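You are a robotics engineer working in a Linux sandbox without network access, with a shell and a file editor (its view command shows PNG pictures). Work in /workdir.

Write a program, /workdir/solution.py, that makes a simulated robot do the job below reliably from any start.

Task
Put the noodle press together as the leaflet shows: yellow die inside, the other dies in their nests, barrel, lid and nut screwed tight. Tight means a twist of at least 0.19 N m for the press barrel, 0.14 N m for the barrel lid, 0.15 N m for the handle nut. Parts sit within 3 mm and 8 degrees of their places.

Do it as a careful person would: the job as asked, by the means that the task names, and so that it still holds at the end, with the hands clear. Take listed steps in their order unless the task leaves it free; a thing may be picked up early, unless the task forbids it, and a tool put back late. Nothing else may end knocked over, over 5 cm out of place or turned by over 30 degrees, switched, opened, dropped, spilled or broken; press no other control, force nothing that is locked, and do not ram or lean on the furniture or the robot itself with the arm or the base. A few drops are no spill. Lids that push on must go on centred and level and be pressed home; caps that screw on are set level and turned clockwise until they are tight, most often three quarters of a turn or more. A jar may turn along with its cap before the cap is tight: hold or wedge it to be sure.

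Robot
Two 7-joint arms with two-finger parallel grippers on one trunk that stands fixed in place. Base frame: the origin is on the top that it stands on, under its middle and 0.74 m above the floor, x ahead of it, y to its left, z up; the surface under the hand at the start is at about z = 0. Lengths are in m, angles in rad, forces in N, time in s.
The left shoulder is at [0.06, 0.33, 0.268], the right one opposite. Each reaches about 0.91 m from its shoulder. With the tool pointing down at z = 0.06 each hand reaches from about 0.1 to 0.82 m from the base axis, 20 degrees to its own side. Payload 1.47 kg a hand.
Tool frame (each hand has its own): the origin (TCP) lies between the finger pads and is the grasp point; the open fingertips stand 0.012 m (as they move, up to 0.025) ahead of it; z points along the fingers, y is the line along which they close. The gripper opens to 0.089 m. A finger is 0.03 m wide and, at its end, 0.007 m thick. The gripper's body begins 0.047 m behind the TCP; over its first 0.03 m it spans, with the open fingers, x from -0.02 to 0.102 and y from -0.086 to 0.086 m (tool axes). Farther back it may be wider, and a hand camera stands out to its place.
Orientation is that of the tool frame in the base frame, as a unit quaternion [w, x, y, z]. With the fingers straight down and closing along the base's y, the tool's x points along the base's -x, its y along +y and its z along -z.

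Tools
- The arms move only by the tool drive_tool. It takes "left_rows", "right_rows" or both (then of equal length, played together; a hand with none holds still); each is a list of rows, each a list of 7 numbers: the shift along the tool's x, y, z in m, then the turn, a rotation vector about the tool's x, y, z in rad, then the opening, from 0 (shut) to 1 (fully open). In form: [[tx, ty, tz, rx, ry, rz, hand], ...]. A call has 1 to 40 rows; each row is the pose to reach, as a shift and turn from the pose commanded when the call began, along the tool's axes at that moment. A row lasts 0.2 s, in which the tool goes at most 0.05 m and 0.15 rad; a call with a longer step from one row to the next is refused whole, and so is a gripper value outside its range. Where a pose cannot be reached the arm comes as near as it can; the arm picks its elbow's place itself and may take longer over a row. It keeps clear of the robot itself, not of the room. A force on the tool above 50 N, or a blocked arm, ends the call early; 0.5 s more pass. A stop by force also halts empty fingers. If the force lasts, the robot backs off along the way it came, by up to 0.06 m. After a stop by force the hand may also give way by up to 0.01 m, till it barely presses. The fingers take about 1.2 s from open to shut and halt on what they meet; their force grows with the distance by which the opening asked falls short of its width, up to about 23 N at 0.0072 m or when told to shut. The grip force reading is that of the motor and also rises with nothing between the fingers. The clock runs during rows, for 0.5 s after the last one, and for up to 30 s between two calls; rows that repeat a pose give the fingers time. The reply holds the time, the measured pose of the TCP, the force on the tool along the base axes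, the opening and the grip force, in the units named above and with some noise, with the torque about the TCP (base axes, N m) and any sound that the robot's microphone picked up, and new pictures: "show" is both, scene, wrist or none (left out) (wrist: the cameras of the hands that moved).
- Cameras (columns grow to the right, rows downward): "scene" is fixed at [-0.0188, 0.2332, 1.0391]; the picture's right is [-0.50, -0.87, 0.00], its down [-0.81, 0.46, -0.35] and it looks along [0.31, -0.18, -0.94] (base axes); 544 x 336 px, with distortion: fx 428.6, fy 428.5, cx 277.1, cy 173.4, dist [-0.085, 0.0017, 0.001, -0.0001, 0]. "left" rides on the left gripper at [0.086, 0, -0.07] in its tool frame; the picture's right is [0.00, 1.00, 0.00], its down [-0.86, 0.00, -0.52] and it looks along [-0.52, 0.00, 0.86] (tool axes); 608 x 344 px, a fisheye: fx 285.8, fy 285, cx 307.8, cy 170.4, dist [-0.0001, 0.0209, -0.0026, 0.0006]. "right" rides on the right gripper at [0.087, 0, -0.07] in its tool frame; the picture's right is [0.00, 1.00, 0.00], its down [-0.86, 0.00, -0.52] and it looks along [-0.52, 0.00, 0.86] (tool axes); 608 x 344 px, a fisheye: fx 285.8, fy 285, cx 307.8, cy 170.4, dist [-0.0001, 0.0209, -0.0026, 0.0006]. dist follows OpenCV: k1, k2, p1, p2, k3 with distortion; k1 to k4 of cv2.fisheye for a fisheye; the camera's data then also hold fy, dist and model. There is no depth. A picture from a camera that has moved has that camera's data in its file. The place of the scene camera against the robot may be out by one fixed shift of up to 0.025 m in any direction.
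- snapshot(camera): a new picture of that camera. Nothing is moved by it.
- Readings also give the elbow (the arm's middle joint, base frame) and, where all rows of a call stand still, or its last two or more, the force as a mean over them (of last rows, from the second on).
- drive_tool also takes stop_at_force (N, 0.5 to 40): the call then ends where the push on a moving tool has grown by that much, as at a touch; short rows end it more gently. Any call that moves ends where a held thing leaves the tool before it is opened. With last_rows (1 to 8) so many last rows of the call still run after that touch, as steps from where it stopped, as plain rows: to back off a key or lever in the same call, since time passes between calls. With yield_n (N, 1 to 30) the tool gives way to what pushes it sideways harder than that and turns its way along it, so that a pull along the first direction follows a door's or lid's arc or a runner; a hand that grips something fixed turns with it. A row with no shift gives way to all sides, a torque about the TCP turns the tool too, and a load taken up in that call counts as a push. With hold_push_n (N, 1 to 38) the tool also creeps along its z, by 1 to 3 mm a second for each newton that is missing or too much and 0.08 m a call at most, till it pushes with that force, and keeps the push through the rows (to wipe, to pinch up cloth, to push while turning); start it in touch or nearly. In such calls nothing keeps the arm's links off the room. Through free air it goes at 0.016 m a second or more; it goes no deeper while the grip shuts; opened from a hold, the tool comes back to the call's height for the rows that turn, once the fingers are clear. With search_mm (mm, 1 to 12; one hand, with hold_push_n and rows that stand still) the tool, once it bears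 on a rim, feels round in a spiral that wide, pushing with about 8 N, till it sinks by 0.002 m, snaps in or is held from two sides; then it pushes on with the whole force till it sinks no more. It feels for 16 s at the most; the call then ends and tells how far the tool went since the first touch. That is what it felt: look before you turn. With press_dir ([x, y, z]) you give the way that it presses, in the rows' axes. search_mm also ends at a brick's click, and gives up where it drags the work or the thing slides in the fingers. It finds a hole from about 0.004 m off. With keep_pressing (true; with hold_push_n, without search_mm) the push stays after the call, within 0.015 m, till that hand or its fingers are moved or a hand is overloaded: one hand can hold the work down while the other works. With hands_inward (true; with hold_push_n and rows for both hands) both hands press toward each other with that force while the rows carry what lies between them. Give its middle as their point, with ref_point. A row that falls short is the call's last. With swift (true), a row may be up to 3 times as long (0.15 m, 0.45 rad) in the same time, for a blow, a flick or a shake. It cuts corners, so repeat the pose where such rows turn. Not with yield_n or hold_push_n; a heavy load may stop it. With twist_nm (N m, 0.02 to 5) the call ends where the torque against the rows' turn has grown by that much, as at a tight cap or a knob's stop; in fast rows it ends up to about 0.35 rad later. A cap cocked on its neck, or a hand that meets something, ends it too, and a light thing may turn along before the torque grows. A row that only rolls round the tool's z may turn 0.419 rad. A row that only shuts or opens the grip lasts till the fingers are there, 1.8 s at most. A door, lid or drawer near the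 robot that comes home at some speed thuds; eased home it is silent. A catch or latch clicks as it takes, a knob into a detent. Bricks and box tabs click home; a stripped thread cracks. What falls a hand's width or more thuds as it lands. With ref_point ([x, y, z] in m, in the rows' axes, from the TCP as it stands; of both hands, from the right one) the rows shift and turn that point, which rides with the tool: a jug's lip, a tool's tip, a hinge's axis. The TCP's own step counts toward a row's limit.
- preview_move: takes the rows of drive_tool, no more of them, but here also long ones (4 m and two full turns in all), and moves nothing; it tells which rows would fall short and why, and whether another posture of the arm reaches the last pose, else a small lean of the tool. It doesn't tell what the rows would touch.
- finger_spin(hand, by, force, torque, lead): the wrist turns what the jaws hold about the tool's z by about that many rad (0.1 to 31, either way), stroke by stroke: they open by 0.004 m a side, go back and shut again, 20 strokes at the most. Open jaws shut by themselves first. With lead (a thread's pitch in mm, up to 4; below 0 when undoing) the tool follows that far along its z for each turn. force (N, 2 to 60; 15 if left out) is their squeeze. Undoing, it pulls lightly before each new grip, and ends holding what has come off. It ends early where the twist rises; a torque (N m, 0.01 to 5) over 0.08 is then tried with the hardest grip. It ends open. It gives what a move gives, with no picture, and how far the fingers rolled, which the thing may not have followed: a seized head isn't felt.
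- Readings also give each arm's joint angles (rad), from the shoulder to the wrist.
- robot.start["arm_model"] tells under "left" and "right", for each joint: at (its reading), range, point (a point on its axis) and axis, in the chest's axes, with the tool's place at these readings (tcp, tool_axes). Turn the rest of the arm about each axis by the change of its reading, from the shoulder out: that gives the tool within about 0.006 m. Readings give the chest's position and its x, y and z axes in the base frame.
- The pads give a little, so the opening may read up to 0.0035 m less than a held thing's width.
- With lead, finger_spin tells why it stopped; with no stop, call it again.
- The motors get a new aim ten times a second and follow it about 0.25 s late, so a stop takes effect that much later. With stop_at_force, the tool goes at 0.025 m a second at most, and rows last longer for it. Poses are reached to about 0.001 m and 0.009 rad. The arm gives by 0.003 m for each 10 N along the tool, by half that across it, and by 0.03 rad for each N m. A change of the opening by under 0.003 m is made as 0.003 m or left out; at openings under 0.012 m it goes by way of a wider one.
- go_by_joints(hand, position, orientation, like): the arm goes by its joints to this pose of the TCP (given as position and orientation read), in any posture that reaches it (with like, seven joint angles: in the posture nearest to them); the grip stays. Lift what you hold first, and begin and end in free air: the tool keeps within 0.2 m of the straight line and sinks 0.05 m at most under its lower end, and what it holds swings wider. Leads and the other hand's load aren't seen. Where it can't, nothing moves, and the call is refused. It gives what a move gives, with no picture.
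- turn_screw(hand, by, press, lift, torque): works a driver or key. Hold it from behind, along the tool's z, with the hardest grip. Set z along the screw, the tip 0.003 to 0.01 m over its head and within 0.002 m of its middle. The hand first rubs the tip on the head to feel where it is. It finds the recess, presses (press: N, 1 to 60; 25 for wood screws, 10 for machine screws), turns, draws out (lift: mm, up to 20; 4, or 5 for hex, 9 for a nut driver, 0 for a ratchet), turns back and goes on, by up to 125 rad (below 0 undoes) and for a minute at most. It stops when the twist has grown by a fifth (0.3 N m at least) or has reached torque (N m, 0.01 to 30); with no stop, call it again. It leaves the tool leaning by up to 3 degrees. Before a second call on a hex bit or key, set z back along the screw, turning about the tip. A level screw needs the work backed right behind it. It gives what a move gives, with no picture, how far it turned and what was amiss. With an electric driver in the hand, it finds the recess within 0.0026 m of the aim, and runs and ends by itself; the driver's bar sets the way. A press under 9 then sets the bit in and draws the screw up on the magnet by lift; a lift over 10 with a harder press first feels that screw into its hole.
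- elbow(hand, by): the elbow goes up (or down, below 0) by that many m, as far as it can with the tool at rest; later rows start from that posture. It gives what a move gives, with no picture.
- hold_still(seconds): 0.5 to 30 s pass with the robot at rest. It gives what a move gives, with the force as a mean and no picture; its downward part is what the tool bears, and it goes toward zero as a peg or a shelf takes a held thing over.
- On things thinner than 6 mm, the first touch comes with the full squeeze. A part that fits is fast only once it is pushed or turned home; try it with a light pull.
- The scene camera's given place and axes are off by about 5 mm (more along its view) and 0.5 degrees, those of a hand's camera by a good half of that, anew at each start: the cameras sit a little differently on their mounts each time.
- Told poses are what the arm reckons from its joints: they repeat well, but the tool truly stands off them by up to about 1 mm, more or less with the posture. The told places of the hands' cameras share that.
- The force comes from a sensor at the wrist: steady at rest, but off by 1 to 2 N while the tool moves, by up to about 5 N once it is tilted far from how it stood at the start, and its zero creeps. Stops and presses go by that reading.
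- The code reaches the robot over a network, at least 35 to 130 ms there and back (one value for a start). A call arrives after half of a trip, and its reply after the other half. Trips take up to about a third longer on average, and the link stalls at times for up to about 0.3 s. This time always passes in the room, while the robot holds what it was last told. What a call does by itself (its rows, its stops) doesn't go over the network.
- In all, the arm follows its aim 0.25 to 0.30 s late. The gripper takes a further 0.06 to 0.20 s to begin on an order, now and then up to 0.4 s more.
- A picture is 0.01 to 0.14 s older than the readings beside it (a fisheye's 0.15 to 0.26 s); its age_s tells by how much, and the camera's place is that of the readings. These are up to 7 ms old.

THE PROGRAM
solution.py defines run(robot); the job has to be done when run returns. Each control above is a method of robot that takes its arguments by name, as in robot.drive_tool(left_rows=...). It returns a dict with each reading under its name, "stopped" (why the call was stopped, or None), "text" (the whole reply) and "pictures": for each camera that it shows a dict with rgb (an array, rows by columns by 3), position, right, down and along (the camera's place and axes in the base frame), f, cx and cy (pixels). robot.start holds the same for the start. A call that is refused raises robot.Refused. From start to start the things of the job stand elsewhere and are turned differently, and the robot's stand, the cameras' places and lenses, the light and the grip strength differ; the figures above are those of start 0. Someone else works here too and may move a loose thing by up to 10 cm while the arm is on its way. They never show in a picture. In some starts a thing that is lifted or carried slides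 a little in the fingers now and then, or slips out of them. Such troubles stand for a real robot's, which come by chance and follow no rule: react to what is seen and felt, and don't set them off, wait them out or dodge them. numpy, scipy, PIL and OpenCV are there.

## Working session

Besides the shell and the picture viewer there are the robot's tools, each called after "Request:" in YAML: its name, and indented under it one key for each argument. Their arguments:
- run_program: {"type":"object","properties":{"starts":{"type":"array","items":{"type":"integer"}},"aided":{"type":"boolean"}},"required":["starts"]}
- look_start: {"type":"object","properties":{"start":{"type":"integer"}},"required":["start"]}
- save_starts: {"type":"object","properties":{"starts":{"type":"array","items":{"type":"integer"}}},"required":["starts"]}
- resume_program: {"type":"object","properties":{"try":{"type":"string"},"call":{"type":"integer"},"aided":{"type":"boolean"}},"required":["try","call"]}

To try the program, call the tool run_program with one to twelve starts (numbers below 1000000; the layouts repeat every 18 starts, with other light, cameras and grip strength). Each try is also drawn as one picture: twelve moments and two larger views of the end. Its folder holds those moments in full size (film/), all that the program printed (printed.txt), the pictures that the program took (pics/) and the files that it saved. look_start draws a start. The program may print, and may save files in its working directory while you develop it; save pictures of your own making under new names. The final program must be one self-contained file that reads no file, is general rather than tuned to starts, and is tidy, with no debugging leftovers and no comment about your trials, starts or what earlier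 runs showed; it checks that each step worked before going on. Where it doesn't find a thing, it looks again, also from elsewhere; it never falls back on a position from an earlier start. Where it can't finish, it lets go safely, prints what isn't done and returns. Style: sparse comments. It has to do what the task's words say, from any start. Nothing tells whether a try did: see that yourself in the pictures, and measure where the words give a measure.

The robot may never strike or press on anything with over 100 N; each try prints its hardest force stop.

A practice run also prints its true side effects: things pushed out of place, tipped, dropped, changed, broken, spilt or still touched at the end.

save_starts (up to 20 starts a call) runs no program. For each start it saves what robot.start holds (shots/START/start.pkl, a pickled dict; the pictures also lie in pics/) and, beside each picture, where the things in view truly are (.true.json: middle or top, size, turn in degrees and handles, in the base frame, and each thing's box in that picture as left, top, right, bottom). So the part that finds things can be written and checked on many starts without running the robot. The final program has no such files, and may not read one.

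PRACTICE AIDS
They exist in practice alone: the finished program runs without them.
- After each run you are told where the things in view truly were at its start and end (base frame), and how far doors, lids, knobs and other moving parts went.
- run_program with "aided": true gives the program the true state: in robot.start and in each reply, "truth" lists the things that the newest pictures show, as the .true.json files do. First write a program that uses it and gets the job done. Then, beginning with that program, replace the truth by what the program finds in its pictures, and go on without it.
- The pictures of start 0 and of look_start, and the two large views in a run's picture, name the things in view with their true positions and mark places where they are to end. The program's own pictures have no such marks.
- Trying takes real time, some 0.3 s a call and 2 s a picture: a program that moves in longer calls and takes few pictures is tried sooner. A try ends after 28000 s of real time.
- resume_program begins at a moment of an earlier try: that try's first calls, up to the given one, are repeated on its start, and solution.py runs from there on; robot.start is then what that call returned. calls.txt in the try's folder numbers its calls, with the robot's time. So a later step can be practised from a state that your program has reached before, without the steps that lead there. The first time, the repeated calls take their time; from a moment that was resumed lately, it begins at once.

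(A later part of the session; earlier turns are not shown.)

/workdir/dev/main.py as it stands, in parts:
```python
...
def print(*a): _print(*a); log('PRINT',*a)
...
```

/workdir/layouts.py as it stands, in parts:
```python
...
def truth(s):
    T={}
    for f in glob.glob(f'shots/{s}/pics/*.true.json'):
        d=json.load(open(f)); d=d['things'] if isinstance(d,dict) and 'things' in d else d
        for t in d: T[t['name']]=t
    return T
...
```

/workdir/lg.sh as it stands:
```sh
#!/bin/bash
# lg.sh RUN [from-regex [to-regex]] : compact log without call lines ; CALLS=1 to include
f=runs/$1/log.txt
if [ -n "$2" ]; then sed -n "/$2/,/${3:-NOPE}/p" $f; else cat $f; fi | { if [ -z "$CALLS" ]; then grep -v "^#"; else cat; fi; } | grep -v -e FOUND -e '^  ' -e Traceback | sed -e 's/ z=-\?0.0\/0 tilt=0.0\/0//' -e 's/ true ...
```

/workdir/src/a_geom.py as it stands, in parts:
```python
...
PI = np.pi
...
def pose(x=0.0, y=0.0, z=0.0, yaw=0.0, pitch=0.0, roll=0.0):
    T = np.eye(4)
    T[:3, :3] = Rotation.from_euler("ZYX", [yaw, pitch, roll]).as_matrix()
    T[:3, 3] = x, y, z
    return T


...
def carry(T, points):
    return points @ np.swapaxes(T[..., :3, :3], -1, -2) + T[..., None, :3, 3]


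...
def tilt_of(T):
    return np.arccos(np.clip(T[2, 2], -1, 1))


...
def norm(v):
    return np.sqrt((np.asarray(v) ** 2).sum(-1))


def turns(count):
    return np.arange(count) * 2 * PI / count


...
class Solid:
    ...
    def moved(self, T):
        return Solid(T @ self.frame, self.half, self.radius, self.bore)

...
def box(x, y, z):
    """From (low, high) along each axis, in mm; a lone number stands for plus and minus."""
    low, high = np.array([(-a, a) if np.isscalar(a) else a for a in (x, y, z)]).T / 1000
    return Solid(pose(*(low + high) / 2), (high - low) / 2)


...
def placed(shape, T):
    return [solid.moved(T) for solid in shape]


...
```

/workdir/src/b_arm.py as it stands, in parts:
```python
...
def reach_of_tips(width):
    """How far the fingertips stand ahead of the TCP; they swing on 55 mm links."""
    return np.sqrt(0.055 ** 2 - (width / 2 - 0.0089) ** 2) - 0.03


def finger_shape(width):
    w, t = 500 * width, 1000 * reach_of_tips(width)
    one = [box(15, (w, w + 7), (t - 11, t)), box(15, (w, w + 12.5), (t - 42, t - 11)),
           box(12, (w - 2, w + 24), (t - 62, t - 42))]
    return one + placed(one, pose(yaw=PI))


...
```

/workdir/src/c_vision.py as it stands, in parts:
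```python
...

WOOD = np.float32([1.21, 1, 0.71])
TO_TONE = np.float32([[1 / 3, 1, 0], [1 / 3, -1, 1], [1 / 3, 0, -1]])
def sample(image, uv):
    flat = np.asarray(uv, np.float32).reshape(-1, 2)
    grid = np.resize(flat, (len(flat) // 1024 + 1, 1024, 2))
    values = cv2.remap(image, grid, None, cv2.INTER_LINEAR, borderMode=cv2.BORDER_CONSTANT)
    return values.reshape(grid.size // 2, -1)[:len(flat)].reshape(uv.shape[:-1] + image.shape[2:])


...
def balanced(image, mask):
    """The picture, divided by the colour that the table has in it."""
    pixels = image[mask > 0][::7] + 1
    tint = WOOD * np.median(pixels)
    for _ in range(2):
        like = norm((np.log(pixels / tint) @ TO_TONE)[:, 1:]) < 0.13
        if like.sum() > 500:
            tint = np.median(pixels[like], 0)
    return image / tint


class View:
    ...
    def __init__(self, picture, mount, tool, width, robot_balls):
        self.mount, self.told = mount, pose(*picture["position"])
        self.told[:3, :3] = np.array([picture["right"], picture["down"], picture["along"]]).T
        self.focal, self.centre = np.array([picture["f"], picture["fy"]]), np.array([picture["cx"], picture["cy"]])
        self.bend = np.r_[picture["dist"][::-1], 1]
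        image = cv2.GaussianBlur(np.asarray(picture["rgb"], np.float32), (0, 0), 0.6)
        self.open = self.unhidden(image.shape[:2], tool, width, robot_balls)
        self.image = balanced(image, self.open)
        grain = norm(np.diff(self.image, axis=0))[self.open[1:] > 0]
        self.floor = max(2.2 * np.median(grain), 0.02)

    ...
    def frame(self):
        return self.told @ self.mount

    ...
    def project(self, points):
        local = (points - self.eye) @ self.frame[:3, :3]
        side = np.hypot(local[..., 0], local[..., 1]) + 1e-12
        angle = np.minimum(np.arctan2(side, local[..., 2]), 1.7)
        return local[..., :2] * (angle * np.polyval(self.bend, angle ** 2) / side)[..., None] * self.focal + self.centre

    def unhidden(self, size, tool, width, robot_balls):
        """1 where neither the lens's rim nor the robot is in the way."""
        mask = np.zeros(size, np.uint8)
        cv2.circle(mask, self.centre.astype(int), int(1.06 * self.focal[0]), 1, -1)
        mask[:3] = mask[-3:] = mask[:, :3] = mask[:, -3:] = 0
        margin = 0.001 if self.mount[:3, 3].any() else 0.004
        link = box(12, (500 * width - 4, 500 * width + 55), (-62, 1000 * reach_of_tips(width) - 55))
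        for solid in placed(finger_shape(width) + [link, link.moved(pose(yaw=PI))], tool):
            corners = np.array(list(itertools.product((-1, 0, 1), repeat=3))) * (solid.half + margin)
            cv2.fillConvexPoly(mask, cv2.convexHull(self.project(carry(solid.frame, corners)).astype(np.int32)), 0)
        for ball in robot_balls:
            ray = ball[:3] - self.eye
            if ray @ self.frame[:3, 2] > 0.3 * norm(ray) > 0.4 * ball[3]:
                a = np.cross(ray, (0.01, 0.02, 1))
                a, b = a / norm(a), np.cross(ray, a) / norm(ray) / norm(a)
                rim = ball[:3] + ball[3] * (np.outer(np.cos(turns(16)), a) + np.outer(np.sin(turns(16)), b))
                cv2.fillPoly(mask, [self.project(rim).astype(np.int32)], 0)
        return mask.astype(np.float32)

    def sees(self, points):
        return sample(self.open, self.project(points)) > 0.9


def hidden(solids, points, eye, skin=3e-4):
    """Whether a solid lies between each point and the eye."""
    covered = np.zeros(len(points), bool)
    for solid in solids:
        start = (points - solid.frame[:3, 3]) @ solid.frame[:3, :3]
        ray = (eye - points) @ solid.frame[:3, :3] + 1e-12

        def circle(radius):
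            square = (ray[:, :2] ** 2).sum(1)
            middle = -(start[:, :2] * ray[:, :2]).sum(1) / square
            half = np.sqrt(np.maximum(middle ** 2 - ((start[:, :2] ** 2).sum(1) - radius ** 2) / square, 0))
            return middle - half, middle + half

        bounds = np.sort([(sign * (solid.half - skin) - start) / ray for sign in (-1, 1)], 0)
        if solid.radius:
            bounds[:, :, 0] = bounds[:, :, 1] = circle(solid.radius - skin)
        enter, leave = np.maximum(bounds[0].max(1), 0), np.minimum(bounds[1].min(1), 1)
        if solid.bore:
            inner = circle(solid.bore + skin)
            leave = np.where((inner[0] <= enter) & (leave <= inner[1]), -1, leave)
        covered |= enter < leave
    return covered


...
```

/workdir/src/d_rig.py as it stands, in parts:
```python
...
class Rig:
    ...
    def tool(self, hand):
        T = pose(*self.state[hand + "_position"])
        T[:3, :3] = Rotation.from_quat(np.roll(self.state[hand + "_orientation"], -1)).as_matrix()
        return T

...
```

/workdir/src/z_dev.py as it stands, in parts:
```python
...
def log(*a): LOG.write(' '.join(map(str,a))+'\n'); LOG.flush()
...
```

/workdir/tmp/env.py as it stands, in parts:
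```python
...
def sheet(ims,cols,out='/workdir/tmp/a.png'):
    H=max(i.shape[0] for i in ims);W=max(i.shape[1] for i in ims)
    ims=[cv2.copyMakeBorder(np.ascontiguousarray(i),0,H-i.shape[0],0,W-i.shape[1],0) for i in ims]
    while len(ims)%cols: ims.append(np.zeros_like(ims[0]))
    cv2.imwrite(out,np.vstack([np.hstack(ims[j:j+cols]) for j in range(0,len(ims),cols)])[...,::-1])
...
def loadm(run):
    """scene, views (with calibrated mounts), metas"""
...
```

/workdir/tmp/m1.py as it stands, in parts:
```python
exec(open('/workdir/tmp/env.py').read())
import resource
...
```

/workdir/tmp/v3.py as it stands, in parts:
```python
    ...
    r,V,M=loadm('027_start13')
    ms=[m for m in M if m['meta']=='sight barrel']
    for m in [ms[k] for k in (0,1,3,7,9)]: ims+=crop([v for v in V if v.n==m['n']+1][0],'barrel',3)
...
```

```bash
cd /workdir; CALLS=1 W=200 ./lg.sh 030_start3 '===== gasket' '===== barrel' | grep -v 'go_by' | head -120; grep FOUND runs/030_start3/log.txt; cat runs/030_start3/printed.txt | tail -5; ls runs/030_start3
```

```text
===== gasket call 195 cpu 68
PICK gasket left 0.9 lean 22
#196 drive l t=427.5 p=[-0.3482,0.5209,0.3798] F=[0.3,-0.4,-0.1] w=0.0164 g=0.0 q7=0.007 Tz=0.0   
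#205 drive l t=444.2 p=[0.3083,0.3946,0.192] F=[0.5,-0.2,-0.1] w=0.0164 g=0.1 q7=0.147 Tz=-0.02 {'show': 'wrist'}  
SIGHT gasket err=[-0.6,-0.5] z=14.0/14 tilt=0.0/0 yaw=117/-63 s=0.58
#206 drive l t=450.1 p=[0.2811,0.3809,0.0682] F=[0.2,-0.6,-0.1] w=0.0164 g=0.1 q7=0.129 Tz=-0.03 {sf: 10}  
#207 drive l t=450.8 p=[0.2812,0.381,0.0684] F=[0.2,-0.6,-0.3] w=0.0164 g=0.0 q7=0.129 Tz=-0.03 {'show': 'wrist'}  
SIGHT gasket err=[-0.7,-0.9] z=14.0/14 tilt=0.0/0 yaw=117/-63 s=0.66
#208 drive l t=453.9 p=[0.2761,0.3777,0.043] F=[0.0,-0.3,1.1] w=0.0164 g=0.3 q7=0.122 Tz=-0.02 {sf: 2.5} stopped in row 11 (left hand): FORCE
#209 drive l t=455.2 p=[0.2761,0.3777,0.043] F=[0.1,-0.4,0.0] w=0.0032 g=25.0 q7=0.122 Tz=-0.01   
PRINT the fingers did not close on the gasket
#210 drive l t=456.4 p=[0.2762,0.3778,0.0431] F=[0.2,-0.3,0.4] w=0.016 g=0.0 q7=0.122 Tz=-0.02   
#211 drive l t=459.0 p=[0.3085,0.3945,0.1916] F=[-0.2,-0.3,-0.2] w=0.016 g=0.0 q7=0.15 Tz=-0.01   
#213 drive l t=463.6 p=[0.2684,0.3968,0.2698] F=[0.1,0.0,-0.3] w=0.016 g=0.1 q7=2.517 Tz=0.0 {'show': 'wrist'}  
#216 drive l t=470.3 p=[0.2685,0.3971,0.2698] F=[0.1,-0.2,-0.1] w=0.016 g=0.1 q7=-1.339 Tz=0.0 {'show': 'wrist'}  
#218 drive l t=473.9 p=[0.2687,0.3972,0.2696] F=[0.1,-0.2,-0.1] w=0.016 g=0.0 q7=0.328 Tz=0.0 {'show': 'wrist'}  
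PICK gasket left 1.0 lean 22
#219 drive l t=488.7 p=[0.2687,0.3972,0.2696] F=[0.1,-0.1,-0.1] w=0.016 g=0.1 q7=0.328 Tz=0.0   
#221 drive l t=491.1 p=[0.2866,0.4375,0.1912] F=[-0.1,-0.1,0.4] w=0.016 g=0.1 q7=0.021 Tz=0.01 {'show': 'wrist'}  
SIGHT gasket err=[-1.0,-0.4] z=14.0/14 tilt=0.0/0 yaw=117/-60 s=0.58
#222 drive l t=496.9 p=[0.2597,0.4236,0.0683] F=[0.3,0.1,-0.1] w=0.016 g=0.1 q7=0.021 Tz=0.0 {sf: 10}  
#223 drive l t=497.7 p=[0.2595,0.4234,0.0681] F=[0.1,-0.2,0.2] w=0.016 g=0.1 q7=0.021 Tz=-0.01 {'show': 'wrist'}  
SIGHT gasket err=[-0.7,-1.0] z=14.0/14 tilt=0.0/0 yaw=117/-60 s=0.68
#224 drive l t=500.7 p=[0.2545,0.42,0.0433] F=[-0.3,-0.1,1.3] w=0.016 g=0.0 q7=0.021 Tz=0.01 {sf: 2.5} stopped in row 11 (left hand): FORCE
#225 drive l t=502.1 p=[0.2545,0.42,0.0435] F=[-0.7,0.1,1.2] w=0.0032 g=24.7 q7=0.019 Tz=-0.01   
PRINT the fingers did not close on the gasket
#226 drive l t=503.3 p=[0.2545,0.42,0.0435] F=[-0.1,0.1,0.3] w=0.016 g=0.1 q7=0.019 Tz=0.01   
#227 drive l t=505.1 p=[0.2862,0.4373,0.1916] F=[0.0,-0.1,-0.1] w=0.016 g=0.0 q7=0.024 Tz=0.0   
#229 drive l t=509.7 p=[0.266,0.4018,0.2696] F=[-0.4,0.2,0.0] w=0.016 g=0.1 q7=2.41 Tz=0.0 {'show': 'wrist'}  
#232 drive l t=516.8 p=[0.2658,0.4019,0.2696] F=[-0.2,-0.2,0.3] w=0.016 g=0.0 q7=-1.796 Tz=0.01 {'show': 'wrist'}  
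#234 drive l t=520.8 p=[0.2656,0.402,0.2692] F=[0.2,-0.1,0.2] w=0.016 g=0.0 q7=0.311 Tz=0.0 {'show': 'wrist'}  
PICK gasket left 0.9 lean 22
#235 drive l t=536.5 p=[0.2656,0.402,0.2692] F=[0.1,-0.1,0.2] w=0.016 g=0.1 q7=0.311 Tz=0.0   
#237 drive l t=538.8 p=[0.308,0.3976,0.1913] F=[-0.2,-0.2,0.2] w=0.016 g=0.0 q7=0.15 Tz=0.0 {'show': 'wrist'}  
SIGHT gasket err=[-1.1,-0.5] z=14.0/14 tilt=0.0/0 yaw=117/-57 s=0.56
#238 drive l t=544.6 p=[0.2801,0.3836,0.0684] F=[-0.3,-0.3,0.2] w=0.016 g=0.1 q7=0.129 Tz=0.0 {sf: 10}  
#239 drive l t=545.4 p=[0.2802,0.3836,0.0684] F=[-0.2,-0.3,0.2] w=0.016 g=0.1 q7=0.129 Tz=0.0 {'show': 'wrist'}  
SIGHT gasket err=[-1.2,-0.7] z=14.0/14 tilt=0.0/0 yaw=117/-57 s=0.69
#240 drive l t=548.3 p=[0.2748,0.3809,0.0433] F=[-0.4,-0.2,1.6] w=0.016 g=0.4 q7=0.119 Tz=0.01 {sf: 2.5} stopped in row 11 (left hand): FORCE
#241 drive l t=549.7 p=[0.2748,0.3809,0.0433] F=[-0.1,-0.2,0.5] w=0.0028 g=25.0 q7=0.119 Tz=0.0   
PRINT the fingers did not close on the gasket
#242 drive l t=550.9 p=[0.2749,0.3809,0.0434] F=[-0.1,-0.1,1.1] w=0.016 g=0.1 q7=0.119 Tz=0.0   
#243 drive l t=552.7 p=[0.3086,0.3971,0.1917] F=[0.1,0.3,-0.2] w=0.016 g=0.0 q7=0.155 Tz=0.02   
#245 drive l t=557.3 p=[0.2665,0.4001,0.2695] F=[0.0,0.1,-0.1] w=0.016 g=0.1 q7=2.517 Tz=0.01 {'show': 'wrist'}  
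#248 drive l t=564.0 p=[0.2666,0.4003,0.2693] F=[-0.3,0.1,0.2] w=0.016 g=0.1 q7=-1.354 Tz=0.01 {'show': 'wrist'}  
#250 drive l t=568.4 p=[0.2669,0.4006,0.2692] F=[-0.5,0.1,0.4] w=0.016 g=0.1 q7=1.108 Tz=0.01 {'show': 'wrist'}  
PICK gasket left 1.1 lean 22
#251 drive l t=583.6 p=[0.2669,0.4006,0.2691] F=[-0.4,0.2,0.3] w=0.016 g=0.1 q7=1.108 Tz=0.01   
#253 drive l t=586.4 p=[0.3044,0.4014,0.1916] F=[0.0,0.3,-0.3] w=0.016 g=0.1 q7=0.129 Tz=0.03 {'show': 'wrist'}  
SIGHT gasket err=[-0.5,0.1] z=14.0/14 tilt=0.0/0 yaw=117/-52 s=0.58
#254 drive l t=592.2 p=[0.2764,0.3884,0.0681] F=[-0.1,0.3,0.3] w=0.016 g=0.1 q7=0.112 Tz=0.02 {sf: 10}  
#255 drive l t=593.0 p=[0.2765,0.3884,0.0684] F=[-0.1,0.3,0.2] w=0.016 g=0.1 q7=0.112 Tz=0.03 {'show': 'wrist'}  
SIGHT gasket err=[-0.9,-0.2] z=14.0/14 tilt=0.0/0 yaw=117/-52 s=0.64
#256 drive l t=596.3 p=[0.2708,0.3845,0.0393] F=[0.0,0.0,0.2] w=0.016 g=0.1 q7=0.105 Tz=-0.01 {sf: 2.5} stopped in row 11 (left hand): FORCE
#257 drive l t=597.6 p=[0.2708,0.3845,0.0393] F=[0.0,-0.2,-0.4] w=0.006 g=26.7 q7=0.106 Tz=-0.01   
#258 drive l t=599.4 p=[0.3033,0.4029,0.1927] F=[-0.2,0.0,-0.1] w=0.006 g=26.7 q7=0.131 Tz=0.01   
PUT gasket 0.5 [0.353  0.2531 0.0339]
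#260 drive l t=608.4 p=[0.3528,0.2537,0.0537] F=[0.2,0.2,-0.3] w=0.006 g=27.5 q7=0.56 Tz=0.01 {sf: 10}  
#261 drive l t=610.3 p=[0.3536,0.2533,0.0392] F=[0.0,0.4,0.9] w=0.006 g=26.4 q7=0.538 Tz=0.02 {sf: 4} stopped in row 7 (left hand): FORCE
#262 drive l t=611.3 p=[0.3535,0.2532,0.0391] F=[0.0,0.1,0.1] w=0.016 g=0.1 q7=0.538 Tz=0.01   
#263 drive l t=612.1 p=[0.3536,0.2533,0.0392] F=[0.1,0.1,0.1] w=0.016 g=0.0 q7=0.538 Tz=0.01   
#264 drive l t=613.7 p=[0.3783,0.2802,0.1839] F=[0.2,-0.1,-0.2] w=0.016 g=0.1 q7=0.653 Tz=-0.01   
PICK gasket right 0.5 lean 0
#265 drive r t=618.4 p=[0.1275,-0.6224,0.3801] F=[0.4,-0.1,-0.7] w=0.016 g=0.1 q7=0.023 Tz=0.0   
#275 drive r t=636.6 p=[0.3253,0.2848,0.1746] F=[0.0,-0.1,-0.6] w=0.016 g=0.0 q7=0.391 Tz=0.0 {'show': 'wrist'}  
SIGHT gasket err=[-3.4,-3.0] z=0.1/14 tilt=0.1/0 yaw=135/-16 s=0.47
#276 drive r t=642.1 p=[0.3169,0.2798,0.0548] F=[0.2,-0.2,-0.5] w=0.016 g=0.0 q7=0.408 Tz=0.01 {sf: 10}  
#277 drive r t=642.9 p=[0.3169,0.2797,0.0551] F=[0.0,-0.2,-0.5] w=0.016 g=0.1 q7=0.408 Tz=0.01 {'show': 'wrist'}  
SIGHT gasket err=[-6.1,-6.6] z=0.1/14 tilt=0.1/0 yaw=135/-16 s=0.40
#278 drive r t=645.7 p=[0.3148,0.2779,0.0308] F=[0.1,0.1,0.2] w=0.016 g=0.1 q7=0.414 Tz=0.0 {sf: 2.5} stopped in row 11 (right hand): FORCE
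PRINT the fingers met something on the way to the gasket
#279 drive r t=646.5 p=[0.3148,0.2779,0.0308] F=[0.2,0.1,-0.1] w=0.016 g=0.4 q7=0.412 Tz=0.0   
#280 drive r t=648.2 p=[0.3261,0.2842,0.1748] F=[0.5,-0.1,-0.7] w=0.016 g=0.1 q7=0.396 Tz=0.01   
#290 drive l t=668.6 p=[0.3289,0.2622,0.2707] F=[0.2,-0.1,0.1] w=0.016 g=0.0 q7=2.559 Tz=0.01 {'show': 'wrist'}  
#293 drive l t=672.9 p=[0.3297,0.2617,0.2703] F=[0.2,0.1,0.3] w=0.016 g=0.1 q7=0.899 Tz=0.0 {'show': 'wrist'}  
#304 drive r t=691.5 p=[0.3296,0.2607,0.2701] F=[0.6,0.4,-0.7] w=0.016 g=0.1 q7=2.487 Tz=0.01 {'show': 'wrist'}  
PICK gasket right 0.8 lean 0
#305 drive r t=697.7 p=[0.3297,0.2607,0.2701] F=[0.6,0.4,-0.5] w=0.016 g=0.0 q7=2.487 Tz=0.01   
#308 drive r t=706.0 p=[0.314,0.2847,0.1892] F=[0.4,0.3,-0.6] w=0.016 g=0.1 q7=-2.569 Tz=0.01 {'show': 'wrist'}  
SIGHT gasket err=[2.1,-4.0] z=14.0/0 tilt=0.0/21 yaw=135/-10 s=0.49
#309 drive r t=711.5 p=[0.3162,0.2815,0.0685] F=[0.5,0.4,-0.6] w=0.016 g=0.1 q7=-2.524 Tz=0.02 {sf: 10}  
#310 drive r t=712.3 p=[0.316,0.2816,0.0687] F=[0.4,0.4,-0.6] w=0.016 g=0.1 q7=-2.524 Tz=0.02 {'show': 'wrist'}  
SIGHT gasket err=[2.3,-4.4] z=14.0/0 tilt=0.0/21 yaw=135/-10 s=0.33
#311 drive r t=715.2 p=[0.3167,0.2813,0.0357] F=[0.1,0.5,-0.3] w=0.016 g=0.0 q7=-2.515 Tz=0.01 {sf: 2.5}  
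#312 drive r t=716.4 p=[0.3166,0.2812,0.0355] F=[0.1,0.5,-0.4] w=0.0 g=22.2 q7=-2.515 Tz=0.01   
PRINT the fingers did not close on the gasket
#313 drive r t=717.6 p=[0.3166,0.2812,0.0354] F=[0.1,0.4,-0.5] w=0.016 g=0.1 q7=-2.515 Tz=0.01   
#314 drive r t=719.3 p=[0.313,0.2844,0.1883] F=[0.1,0.4,-1.1] w=0.016 g=0.0 q7=-2.564 Tz=0.01   
#326 drive l t=739.3 p=[0.3311,0.2671,0.27] F=[0.2,0.2,-0.1] w=0.016 g=0.0 q7=-2.405 Tz=0.02 {'show': 'wrist'}  
#329 drive l t=743.6 p=[0.3313,0.2677,0.2705] F=[0.4,0.2,-0.3] w=0.016 g=0.1 q7=-0.819 Tz=0.02 {'show': 'wrist'}  
#339 drive r t=763.6 p=[0.3307,0.2669,0.2701] F=[0.0,0.2,-0.5] w=0.016 g=0.0 q7=0.504 Tz=0.02 {'show': 'wrist'}  
PICK gasket left 0.9 lean 0
#340 drive l t=770.4 p=[-0.3479,0.5199,0.3801] F=[0.4,0.1,-0.3] w=0.016 g=0.0 q7=0.005 Tz=0.02   
#351 drive l t=790.0 p=[0.3433,0.2558,0.1888] F=[0.3,-0.1,-0.3] w=0.016 g=0.1 q7=-2.086 Tz=0.02 {'show': 'wrist'}  
SIGHT gasket err=[-0.1,-2.5] z=14.0/0 tilt=0.0/21 yaw=136/-10 s=0.49
#352 drive l t=795.6 p=[0.3445,0.2546,0.0688] F=[0.1,0.3,-0.4] w=0.016 g=0.0 q7=-2.079 Tz=0.02 {sf: 10}  
#353 drive l t=796.4 p=[0.3444,0.2546,0.069] F=[0.1,0.1,-0.5] w=0.016 g=0.0 q7=-2.079 Tz=0.02 {'show': 'wrist'}  
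SIGHT gasket err=[-0.8,-2.5] z=14.0/0 tilt=0.0/21 yaw=136/-10 s=0.36
#354 drive l t=799.5 p=[0.3433,0.2547,0.0394] F=[0.0,0.1,0.6] w=0.016 g=0.2 q7=-2.077 Tz=0.02 {sf: 2.5} stopped in row 11 (left hand): FORCE
#355 drive l t=800.6 p=[0.3432,0.2547,0.0393] F=[0.3,0.0,-0.3] w=0.0084 g=28.1 q7=-2.077 Tz=0.02   
#356 drive l t=802.2 p=[0.3426,0.2552,0.1894] F=[0.3,0.4,-0.1] w=0.0084 g=27.5 q7=-2.072 Tz=0.02   
#359 drive l t=810.6 p=[0.3421,0.0711,0.1554] F=[0.1,-0.1,-0.2] w=0.0084 g=28.0 q7=2.234 Tz=0.02 {sf: 10}  
#360 drive l t=811.4 p=[0.3422,0.071,0.1558] F=[0.1,-0.1,-0.3] w=0.0084 g=28.0 q7=2.234 Tz=0.02 {'show': 'wrist'}  
GRIP gasket err=[-1.6,-1.6] z=130.1/124 tilt=0.4/11 yaw=-6/-148 s=0.36 ch [-1.6] free s=0.44 [-3.8,6.3,-6.1] slide [1.0,0.0,0.0]
PRESS err=[-1.7,-0.4] yaw=-163/-162 s=0.57 change [-1.3,-0.6]
#361 drive l t=813.8 p=[0.3418,0.0721,0.1281] F=[0.3,-0.1,-0.3] w=0.0084 g=27.3 q7=2.232 Tz=0.02 {sf: 8}  
#362 drive l t=815.4 p=[0.3423,0.072,0.1194] F=[0.2,0.4,0.1] w=0.0084 g=27.7 q7=2.232 Tz=0.02 {sf: 4} stopped in row 4 (left hand): FORCE
#363 drive l t=816.2 p=[0.3415,0.072,0.1204] F=[0.3,0.0,-0.5] w=0.0084 g=27.8 q7=2.234 Tz=0.02   
#364 drive l t=817.4 p=[0.3414,0.072,0.1203] F=[0.3,0.0,-0.4] w=0.016 g=0.2 q7=2.234 Tz=0.02   
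#365 drive l t=819.3 p=[0.3409,0.0712,0.1812] F=[0.1,0.2,-0.7] w=0.016 g=0.1 q7=2.232 Tz=0.02   
#366 drive l t=820.1 p=[0.3409,0.0712,0.1811] F=[0.0,0.2,-0.7] w=0.016 g=0.0 q7=2.232 Tz=0.02 {'show': 'wrist'}  
PRESS err=[-1.7,-0.4] yaw=-163/-162 s=0.60 change [0.0,-0.0]
CHECK gasket err=[-2.8,-1.2] z=81.0/77 tilt=0.0/21 yaw=-165/-147 s=0.41 off [-3.2,0.5]
===== barrel call 366 cpu 147
FOUND leaflet err=[0.1, -0.7] z=0.0/0 tilt=0.0/0 yaw=-91/-91
FOUND stand err=[-1.3, -0.1] z=-0.0/0 tilt=0.0/0 yaw=-163/-162
FOUND green die err=[-2.0, -0.9] z=0.0/0 tilt=0.0/0 yaw=3/-161
FOUND orange die err=[-1.3, 0.4] z=0.0/0 tilt=0.0/0 yaw=-1/81
FOUND blue die err=[-0.8, -0.7] z=0.0/0 tilt=0.0/0 yaw=6/-83
FOUND holder err=[-0.3, -0.8] z=-0.0/0 tilt=0.0/0 yaw=5/-175
FOUND yellow die err=[-0.3, 1.1] z=0.0/0 tilt=0.0/0 yaw=1/-120
FOUND gasket err=[-0.7, -0.4] z=14.0/14 tilt=0.0/0 yaw=117/-63
FOUND barrel err=[-0.6, 0.9] z=27.4/0 tilt=90.0/90 yaw=68/68
FOUND plunger err=[-1.6, 0.7] z=0.0/0 tilt=0.0/0 yaw=31/-62
FOUND lid err=[-1.7, 1.0] z=0.0/0 tilt=0.0/0 yaw=-2/-68
FOUND buffer ring err=[0.3, 0.8] z=0.0/0 tilt=0.0/0 yaw=-4/45
FOUND handle err=[-0.8, 1.1] z=0.0/0 tilt=0.0/0 yaw=-153/-153
FOUND nut err=[-0.8, -0.2] z=-0.0/0 tilt=0.0/0 yaw=3/154
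FOUND rest err=[-0.9, -0.3] z=0.0/0 tilt=0.0/0 yaw=117/-63
the plunger is not where it was
the plunger is not where it was
the plunger is not where it was
the plunger is not where it was
not done: the plunger is not in its place
calls.txt
film
film.png
log.txt
meta.pkl
pics
printed.txt
solution.py
views.pkl
```

```bash
cd /workdir; cat > tmp/v4.py <<'E'
exec(open('/workdir/tmp/env.py').read())
r,V,M=loadm('030_start3')
ims=[]
for n in (205,207,255,275,277,310,353,360,366):
    v=[v for v in V if v.n==n][0]
    im=(255*np.clip(v.rgb/np.percentile(v.rgb,99),0,1)**0.8).astype(np.uint8)[::-1,::-1]
    im=np.ascontiguousarray(im); cv2.putText(im,str(n),(5,20),0,0.7,(0,255,0),2); ims.append(im)
sheet(ims,3)
E
python tmp/v4.py
```

```text
(no output)
```

View /workdir/tmp/a.png

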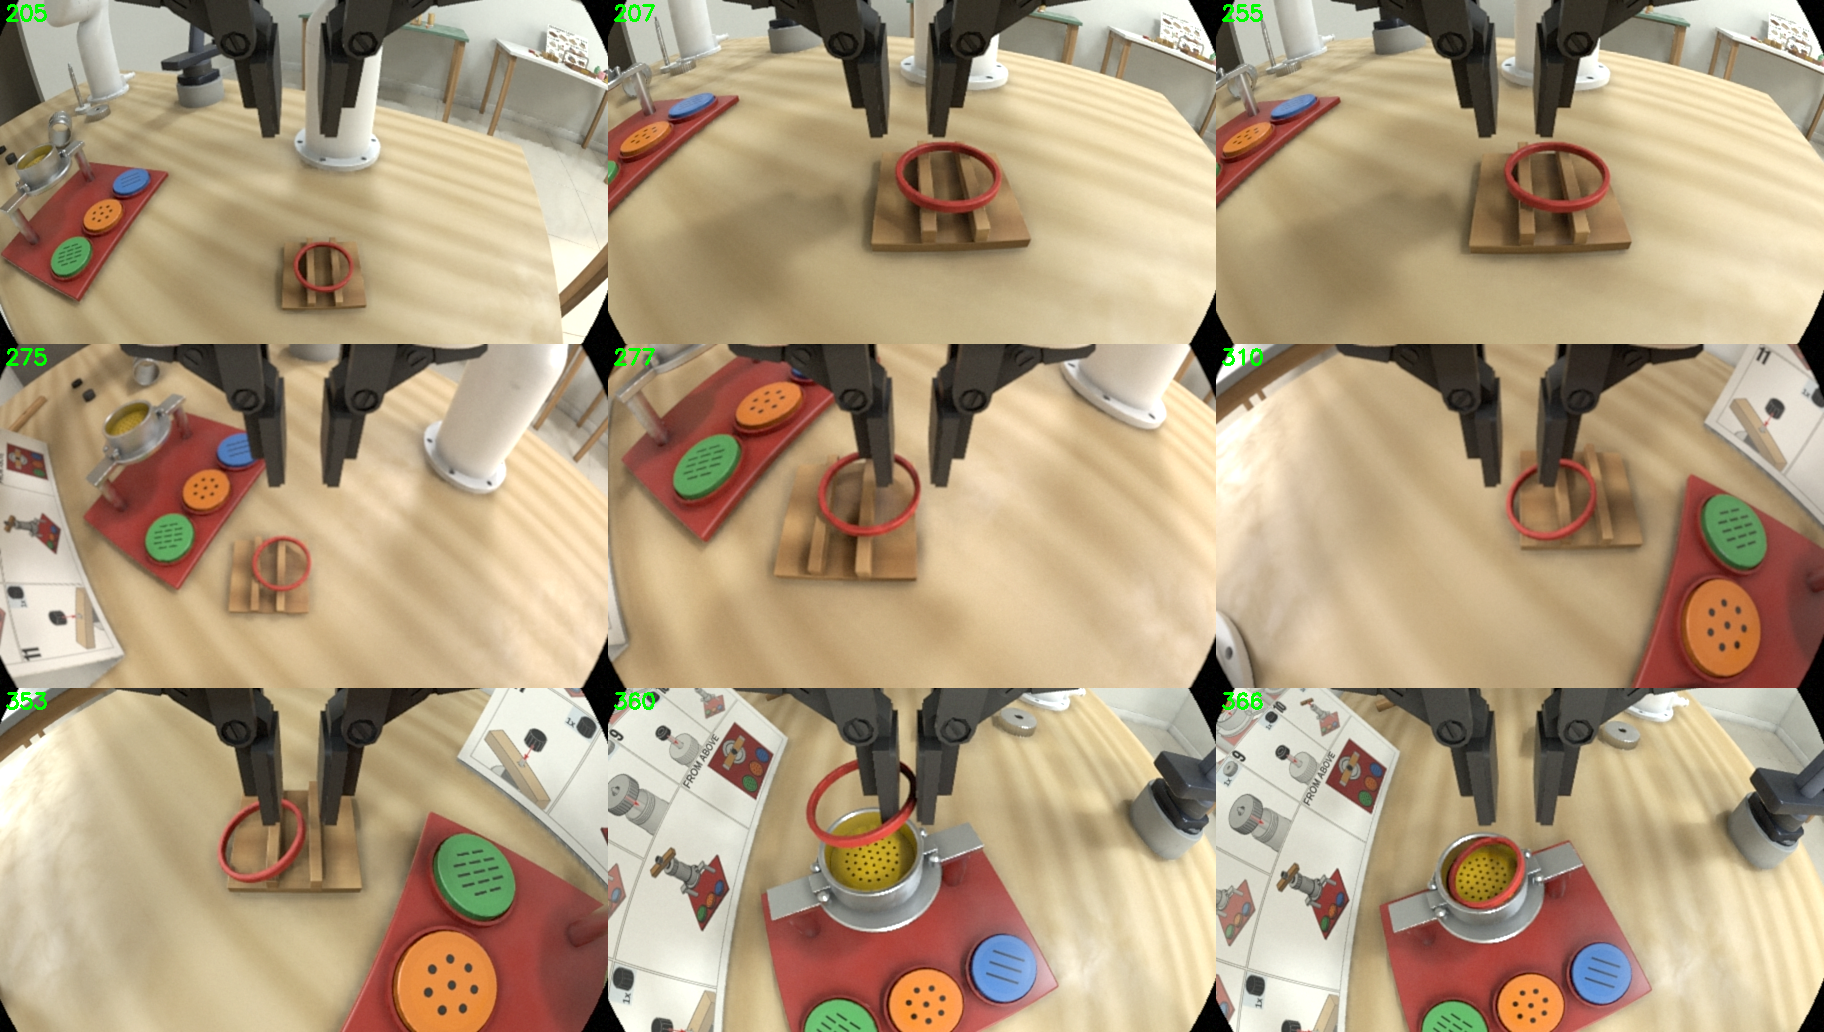

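```bash
cd /workdir
cat > tmp/v4.py <<'E'
exec(open('/workdir/tmp/env.py').read())
ims=[]
def add(v):
    im=(255*np.clip(v.rgb/np.percentile(v.rgb,99),0,1)**0.8).astype(np.uint8); im[v.open==0,2]=255
    im=np.ascontiguousarray(im[::-1,::-1]); cv2.putText(im,str(v.n),(5,20),0,0.7,(0,255,0),2); ims.append(im)
r,V,M=loadm('030_start3')
ms=[m for m in M if m['meta']=='sight plunger']
for m in ms[:2]: add([v for v in V if v.n==m['n']+1][0])
r,V,M=loadm('030_start2')
ms=[m for m in M if m['meta']=='sight barrel']
n=ms[2]['n']
for v in [v for v in V if v.n>n][:4]: add(v)
sheet(ims,3)
E
python tmp/v4.py; for r in 028_start11 028_start12 029_start7 030_start0 030_start4 030_start5 030_start6; do echo $r; awk '/===== tighten/{if(n)print name,n,s; name=$3;n=0;s=""} /finge/{n++; if($0~/twist|stopped|hold no/){match($0,/p=\[[^]]*\]/); s=s" ["n" "substr($0,RSTART,RLENGTH)"]"}} END{print name,n,s}' runs/$r/log.txt; done; grep finge runs/030_start4/log.txt | sed -n '7,11p' | cut -c1-420
```

```text
028_start11
barrel 11  [10 p=[0.3985, -0.0657, 0.1563]] [11 p=[0.3975, -0.0655, 0.1565]]
lid 10  [9 p=[0.3995, -0.064, 0.1859]] [10 p=[0.3998, -0.0641, 0.1862]]
nut 24  [21 p=[0.3971, -0.0644, 0.2326]] [22 p=[0.3975, -0.0642, 0.2324]]
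028_start12
barrel 10  [9 p=[0.3573, -0.1994, 0.1579]] [10 p=[0.3573, -0.1999, 0.1578]]
lid 10  [9 p=[0.3568, -0.1991, 0.185]] [10 p=[0.357, -0.1999, 0.1872]]
nut 22  [21 p=[0.3541, -0.201, 0.2318]] [22 p=[0.3547, -0.201, 0.2318]]
029_start7
barrel 10  [9 p=[0.1784, 0.0083, 0.1577]] [10 p=[0.1785, 0.009, 0.1578]]
lid 10  [9 p=[0.1783, 0.0083, 0.1853]] [10 p=[0.1782, 0.0087, 0.1854]]
nut 24  [21 p=[0.1783, 0.0066, 0.2319]] [22 p=[0.178, 0.0067, 0.2315]]
030_start0
barrel 10  [9 p=[0.3037, 0.04, 0.1574]] [10 p=[0.303, 0.0391, 0.1573]]
lid 10  [9 p=[0.304, 0.0393, 0.183]] [10 p=[0.3048, 0.0394, 0.1823]]
nut 24  [21 p=[0.3026, 0.0385, 0.2345]] [22 p=[0.3026, 0.0388, 0.2344]]
030_start4
barrel 10  [9 p=[0.269, -0.1076, 0.1571]] [10 p=[0.2694, -0.1079, 0.1572]]
lid 10  [9 p=[0.2697, -0.1078, 0.1818]] [10 p=[0.2692, -0.108, 0.1821]]
nut 24  [21 p=[0.2686, -0.1075, 0.2318]] [22 p=[0.269, -0.1071, 0.2315]]
030_start5
barrel 10  [9 p=[0.3286, 0.0215, 0.157]] [10 p=[0.3289, 0.0208, 0.1562]]
lid 10  [9 p=[0.3272, 0.0215, 0.1814]] [10 p=[0.3283, 0.0211, 0.1814]]
nut 24  [21 p=[0.3276, 0.021, 0.2345]] [22 p=[0.3277, 0.0212, 0.2342]]
030_start6
barrel 10  [9 p=[0.4179, -0.1043, 0.1568]] [10 p=[0.4188, -0.1047, 0.1565]]
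lid 10  [9 p=[0.4184, -0.1047, 0.1828]] [10 p=[0.4179, -0.1048, 0.1835]]
nut 24  [21 p=[0.4187, -0.1044, 0.2328]] [22 p=[0.4179, -0.1045, 0.2321]]
#247 finge l t=592.4 p=[0.2689, -0.1077, 0.1584] F=[-0.1, -0.2, 0.4] w=0.0648 g=0.1 q7=-0.703 Tz=0.0 {'by': 1.9634954084936207, 'force': 20, 'torque': 0.33, 'lead': 3}  ['fingers rolled: 1.955']
#249 finge l t=604.7 p=[0.2689, -0.1075, 0.1575] F=[0.1, -0.4, 0.4] w=0.0657 g=0.1 q7=-0.702 Tz=0.0 {'by': 1.9634954084936207, 'force': 20, 'torque': 0.33, 'lead': 3}  ['fingers rolled: 1.955']
#251 finge l t=623.5 p=[0.269, -0.1076, 0.1571] F=[-0.2, -0.2, 0.2] w=0.0644 g=0.1 q7=0.195 Tz=-0.01 {'by': 1.9634954084936207, 'force': 20, 'torque': 0.33, 'lead': 3} the twist at the wrist rose to the torque asked for ['fingers rolled: 0.75']
#253 finge l t=638.6 p=[0.2694, -0.1079, 0.1572] F=[-0.2, -0.4, -0.2] w=0.0652 g=0.1 q7=0.923 Tz=-0.01 {'by': 1.0, 'force': 20, 'torque': 0.33, 'lead': 3} the twist at the wrist rose to the torque asked for ['fingers rolled: 0.14']
#340 finge l t=826.9 p=[0.2694, -0.1078, 0.1883] F=[-0.1, -0.3, 0.0] w=0.0724 g=0.1 q7=-0.733 Tz=-0.01 {'by': 1.9634954084936207, 'force': 20, 'torque': 0.3, 'lead': 3}  ['fingers rolled: 1.955']
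```

View /workdir/tmp/a.png

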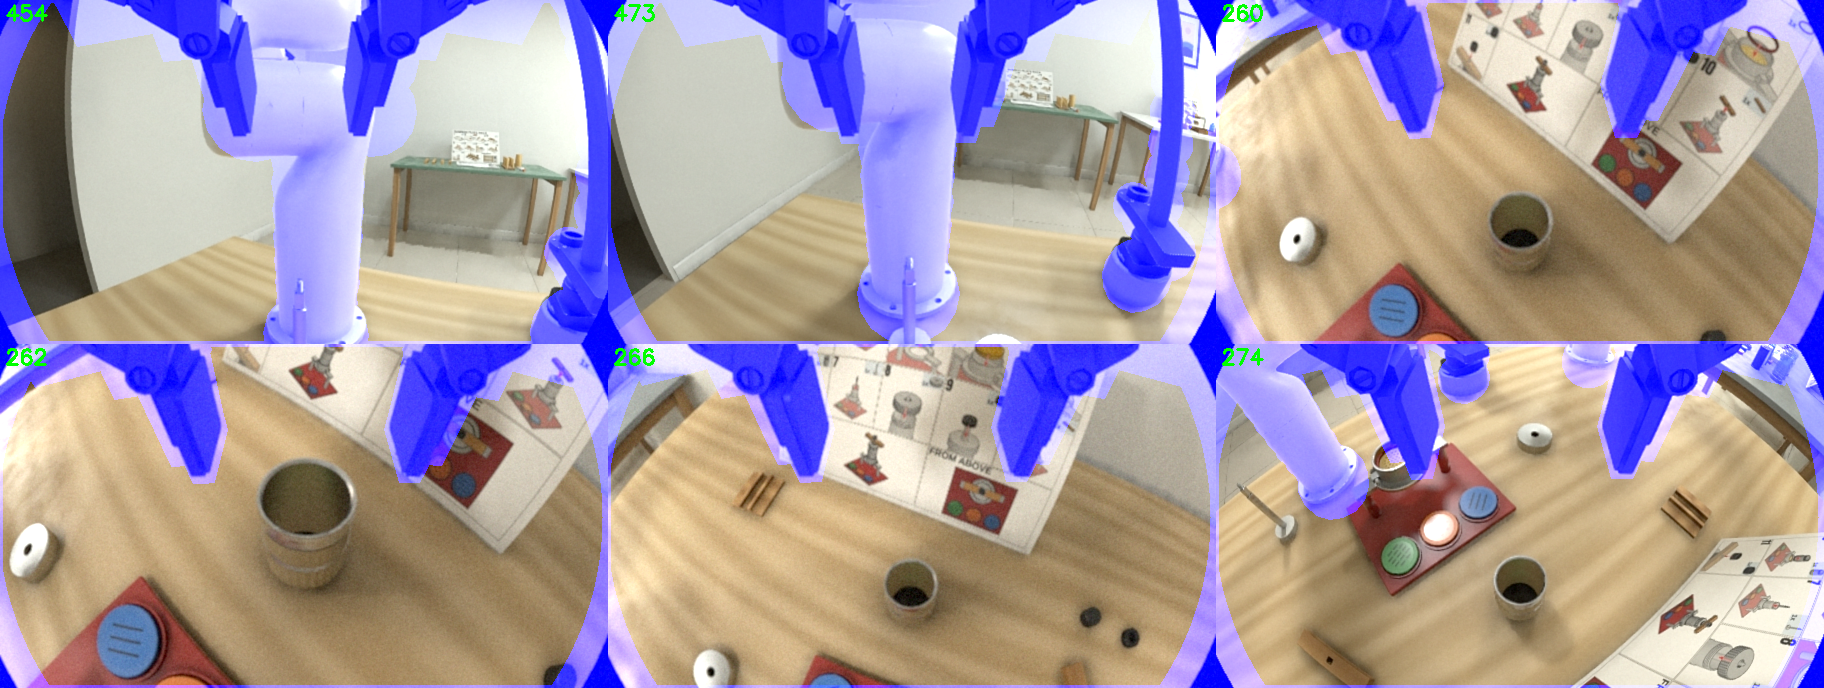

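```bash
cd /workdir; cp -r src /tmp/src_030; python - <<'E'
import re
p='src/c_vision.py'; s=open(p).read()
s=s.replace("""        self.open = self.unhidden(image.shape[:2], tool, width, robot_balls)
        self.image = balanced(image, self.open)
        grain = norm(np.diff(self.image, axis=0))[self.open[1:] > 0]
""","""        self.range = self.unhidden(image.shape[:2], tool, width, robot_balls)
        self.image = balanced(image, self.range == FAR)
        grain = norm(np.diff(self.image, axis=0))[self.range[1:] == FAR]
""")
s=s.replace("pixels = image[mask > 0][::7] + 1","pixels = image[mask][::7] + 1")
old=s[s.index("    def unhidden("):s.index("def hidden(")]
new='''    def unhidden(self, size, tool, width, robot_balls):
        """How far each pixel sees before the lens's rim or the robot is in the way."""
        free = np.full(size, FAR, np.float32)
        for ball in robot_balls[np.argsort(-norm(robot_balls[:, :3] - self.eye))]:
            ray = ball[:3] - self.eye
            if ray @ self.frame[:3, 2] > 0.3 * norm(ray) > 0.4 * ball[3]:
                a = np.cross(ray, (0.01, 0.02, 1))
                a, b = a / norm(a), np.cross(ray, a) / norm(ray) / norm(a)
                rim = ball[:3] + ball[3] * (np.outer(np.cos(turns(16)), a) + np.outer(np.sin(turns(16)), b))
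                cv2.fillPoly(free, [self.project(rim).astype(np.int32)], float(norm(ray)))
        margin = 0.001 if self.mount[:3, 3].any() else 0.004
        link = box(12, (500 * width - 4, 500 * width + 55), (-62, 1000 * reach_of_tips(width) - 55))
        for solid in placed(finger_shape(width) + [link, link.moved(pose(yaw=PI))], tool):
            corners = np.array(list(itertools.product((-1, 0, 1), repeat=3))) * (solid.half + margin)
            cv2.fillConvexPoly(free, cv2.convexHull(self.project(carry(solid.frame, corners)).astype(np.int32)), 0)
        free[:3] = free[-3:] = free[:, :3] = free[:, -3:] = 0
        return free * cv2.circle(np.zeros(size, np.uint8), self.centre.astype(int), int(1.06 * self.focal[0]), 1, -1)

    def sees(self, points):
        return sample(self.range, np.round(self.project(points))) > norm(points - self.eye)


'''
s=s.replace(old,new)
s=s.replace("WOOD = np.float32","FAR = 5.0\nWOOD = np.float32")
open(p,'w').write(s)
p='tmp/env.py'; s=open(p).read(); s=s.replace("v.open==0","v.range<FAR"); open(p,'w').write(s)
E
cat > tmp/t20.py <<'E'
exec(open('/workdir/tmp/env.py').read())
# tone of the upright barrel's mouth in level-plane projection
for run in ['028_start11','028_start12','029_start7','030_start0','030_start2','030_start3','030_start4','030_start5','030_start6','027_start13']:
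    r,V,M=loadm(run)
    out=[]
    for v in V:
        G=v.truth.get('barrel')
        if G is None or tilt_of(G)>0.3 or G[2,3]>0.01 or v.tool[2,3]<0.2: continue
        P=np.random.default_rng(0).uniform(-.022,.022,(600,3))*(1,1,0); P=P[norm(P)<.022]+G[:3,3]+(0,0,.08)
        if not v.sees(P).all(): continue
        t=np.log((sample(v.image,v.project(P))+.1)/1.1)@TO_TONE
        out.append(np.r_[t.mean(0),t.std(0)])
    print(run,len(out),np.array(out)[:2].round(2).tolist())
E
python tmp/t20.py; cat tmp/k1.py
```

```text
028_start11 1 [[-0.9700000286102295, 0.009999999776482582, 0.05000000074505806, 0.5099999904632568, 0.029999999329447746, 0.07000000029802322]]
028_start12 1 [[-1.0700000524520874, 0.0, 0.03999999910593033, 0.4699999988079071, 0.029999999329447746, 0.07000000029802322]]
029_start7 1 [[-1.0499999523162842, 0.029999999329447746, 0.07000000029802322, 0.4099999964237213, 0.029999999329447746, 0.07999999821186066]]
030_start0 1 [[-1.2000000476837158, 0.07999999821186066, 0.2199999988079071, 0.5, 0.07000000029802322, 0.1599999964237213]]
030_start2 46 [[-1.0, -0.019999999552965164, 0.15000000596046448, 0.4300000071525574, 0.05000000074505806, 0.10000000149011612], [-1.100000023841858, -0.009999999776482582, 0.12999999523162842, 0.49000000953674316, 0.05000000074505806, 0.10999999940395355]]
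030_start3 1 [[-0.9599999785423279, 0.019999999552965164, 0.07000000029802322, 0.5199999809265137, 0.03999999910593033, 0.09000000357627869]]
030_start4 1 [[-0.8500000238418579, 0.019999999552965164, 0.05999999865889549, 0.5600000023841858, 0.05000000074505806, 0.09000000357627869]]
030_start5 1 [[-0.9700000286102295, 0.03999999910593033, 0.10000000149011612, 0.5299999713897705, 0.05000000074505806, 0.10000000149011612]]
030_start6 1 [[-1.0299999713897705, 0.019999999552965164, 0.05000000074505806, 0.5299999713897705, 0.03999999910593033, 0.09000000357627869]]
027_start13 1 [[-0.8500000238418579, 0.029999999329447746, 0.07999999821186066, 0.38999998569488525, 0.019999999552965164, 0.07000000029802322]]
exec(open('/workdir/tmp/env.py').read())
from layouts import truth
import traceback
def things(k):
    T={NAMES[n]:true_pose(t) for n,t in truth(k).items() if n in NAMES}
    if k==14 and 'holder' not in T: T['holder']=pose(0.079,-0.099,0,np.radians(135))
    if 'rest' not in T: T['rest']=pose(*T['gasket'][:2,3],0,yaw_of(T['gasket']))
    T['gasket']=aligned(T['gasket'],T['rest'],0)
    return T
class KJob(Job):
    def look(s,h): return None
    def sight(s,h,p): return s.things[p.name]
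    def sight_press(s,*a): pass
    def sight_grip(s,h,p,v): return s.tool(h)@s.held[h][1]
    def check(s,h,p,z): s.things[p.name]=s.target(p,z); return s.target(p,z)
    def survey(s,names):
        s.things=things(s.k); s.walls=placed(BEHIND_LEAFLET,s.things['leaflet']); s.choose_parks()
        s.spread=Delaunay([T[:2,3] for T in s.things.values()]+[a.base for a in s.arms.values()])
        for h in HANDS: s.robot.put(h,s.parks[h][0]); s.state=s.robot.s; s.aim[h]=s.tool(h)
    def jaws(s,h,w):
        s.robot.floor[h]=s.grabbing if w<s.grabbing else 0
        return super().jaws(h,w)
    grabbing=0
    def pick(s,p,spot,grip):
        s.grabbing=p.width; s.out.append(f"{p.name.split()[0]}:{spot.hand[0]}{spot.cost:.1f}"+(f"/{np.degrees(np.arccos(-spot.goal[2,2])):.0f}" if spot.goal[2,2]>-0.99 else ''))
        super().pick(p,spot,grip)
    def put_down(s,p,spot): s.out.append(f'>{spot.cost:.1f}{spot.goal[:2,3].round(2)}'); super().put_down(p,spot)
    def holds(s,h):
        r=super().holds(h); s.out.append(f'hold {r[0].hand[0]}{r[0].cost:.1f}+{r[1].cost:.1f} {np.degrees(h[r[0].index]-yaw_of(s.things["stand"])):.0f}'); return r
    def insert(s,h,p):
        s.out.append('@%.1f'%min([x.cost for x in s.seats(p,h,s.held[h][1])]+[99])); super().insert(h,p)
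    def route(s,h,g):
        t=time.process_time()
        try: return super().route(h,g)
        finally:
            if time.process_time()-t>3: s.out.append('[route %.0fs]'%(time.process_time()-t))
    def place(s,p):
        try: super().place(p)
        except Trouble as e:
            s.out.append(f'!!{p.name}: {e}!!'); s.things[p.name]=s.target(p,p.home); s.held=dict.fromkeys(HANDS); s.press.append(p.name)
class K2(Kin):
    def __init__(s,k): super().__init__(k); s.floor=dict.fromkeys(HANDS,0)
    def drive_tool(s,**kw):
        r=super().drive_tool(**kw); h='left' if 'left_rows' in kw else 'right'; r[h+'_grip_width']=max(r[h+'_grip_width'],s.floor[h]); r['stopped']=None; return r
    def go_by_joints(s,**kw): r=super().go_by_joints(**kw); r['stopped']=None; return r
    def finger_spin(s,**kw): s.s=dict(s.s,stopped='twist'); return s.s
if __name__=='__main__':
  for k in map(int,sys.argv[1:]):
    j=KJob(K2(k)); j.k=k; j.out=[]; t=time.process_time()
    try: j.work()
    except Trouble as e: j.out.append('FAIL '+str(e))
    except Exception: traceback.print_exc()
    print(k,f'{time.process_time()-t:.0f}s n={j.robot.n}',' '.join(j.out),flush=True)
```

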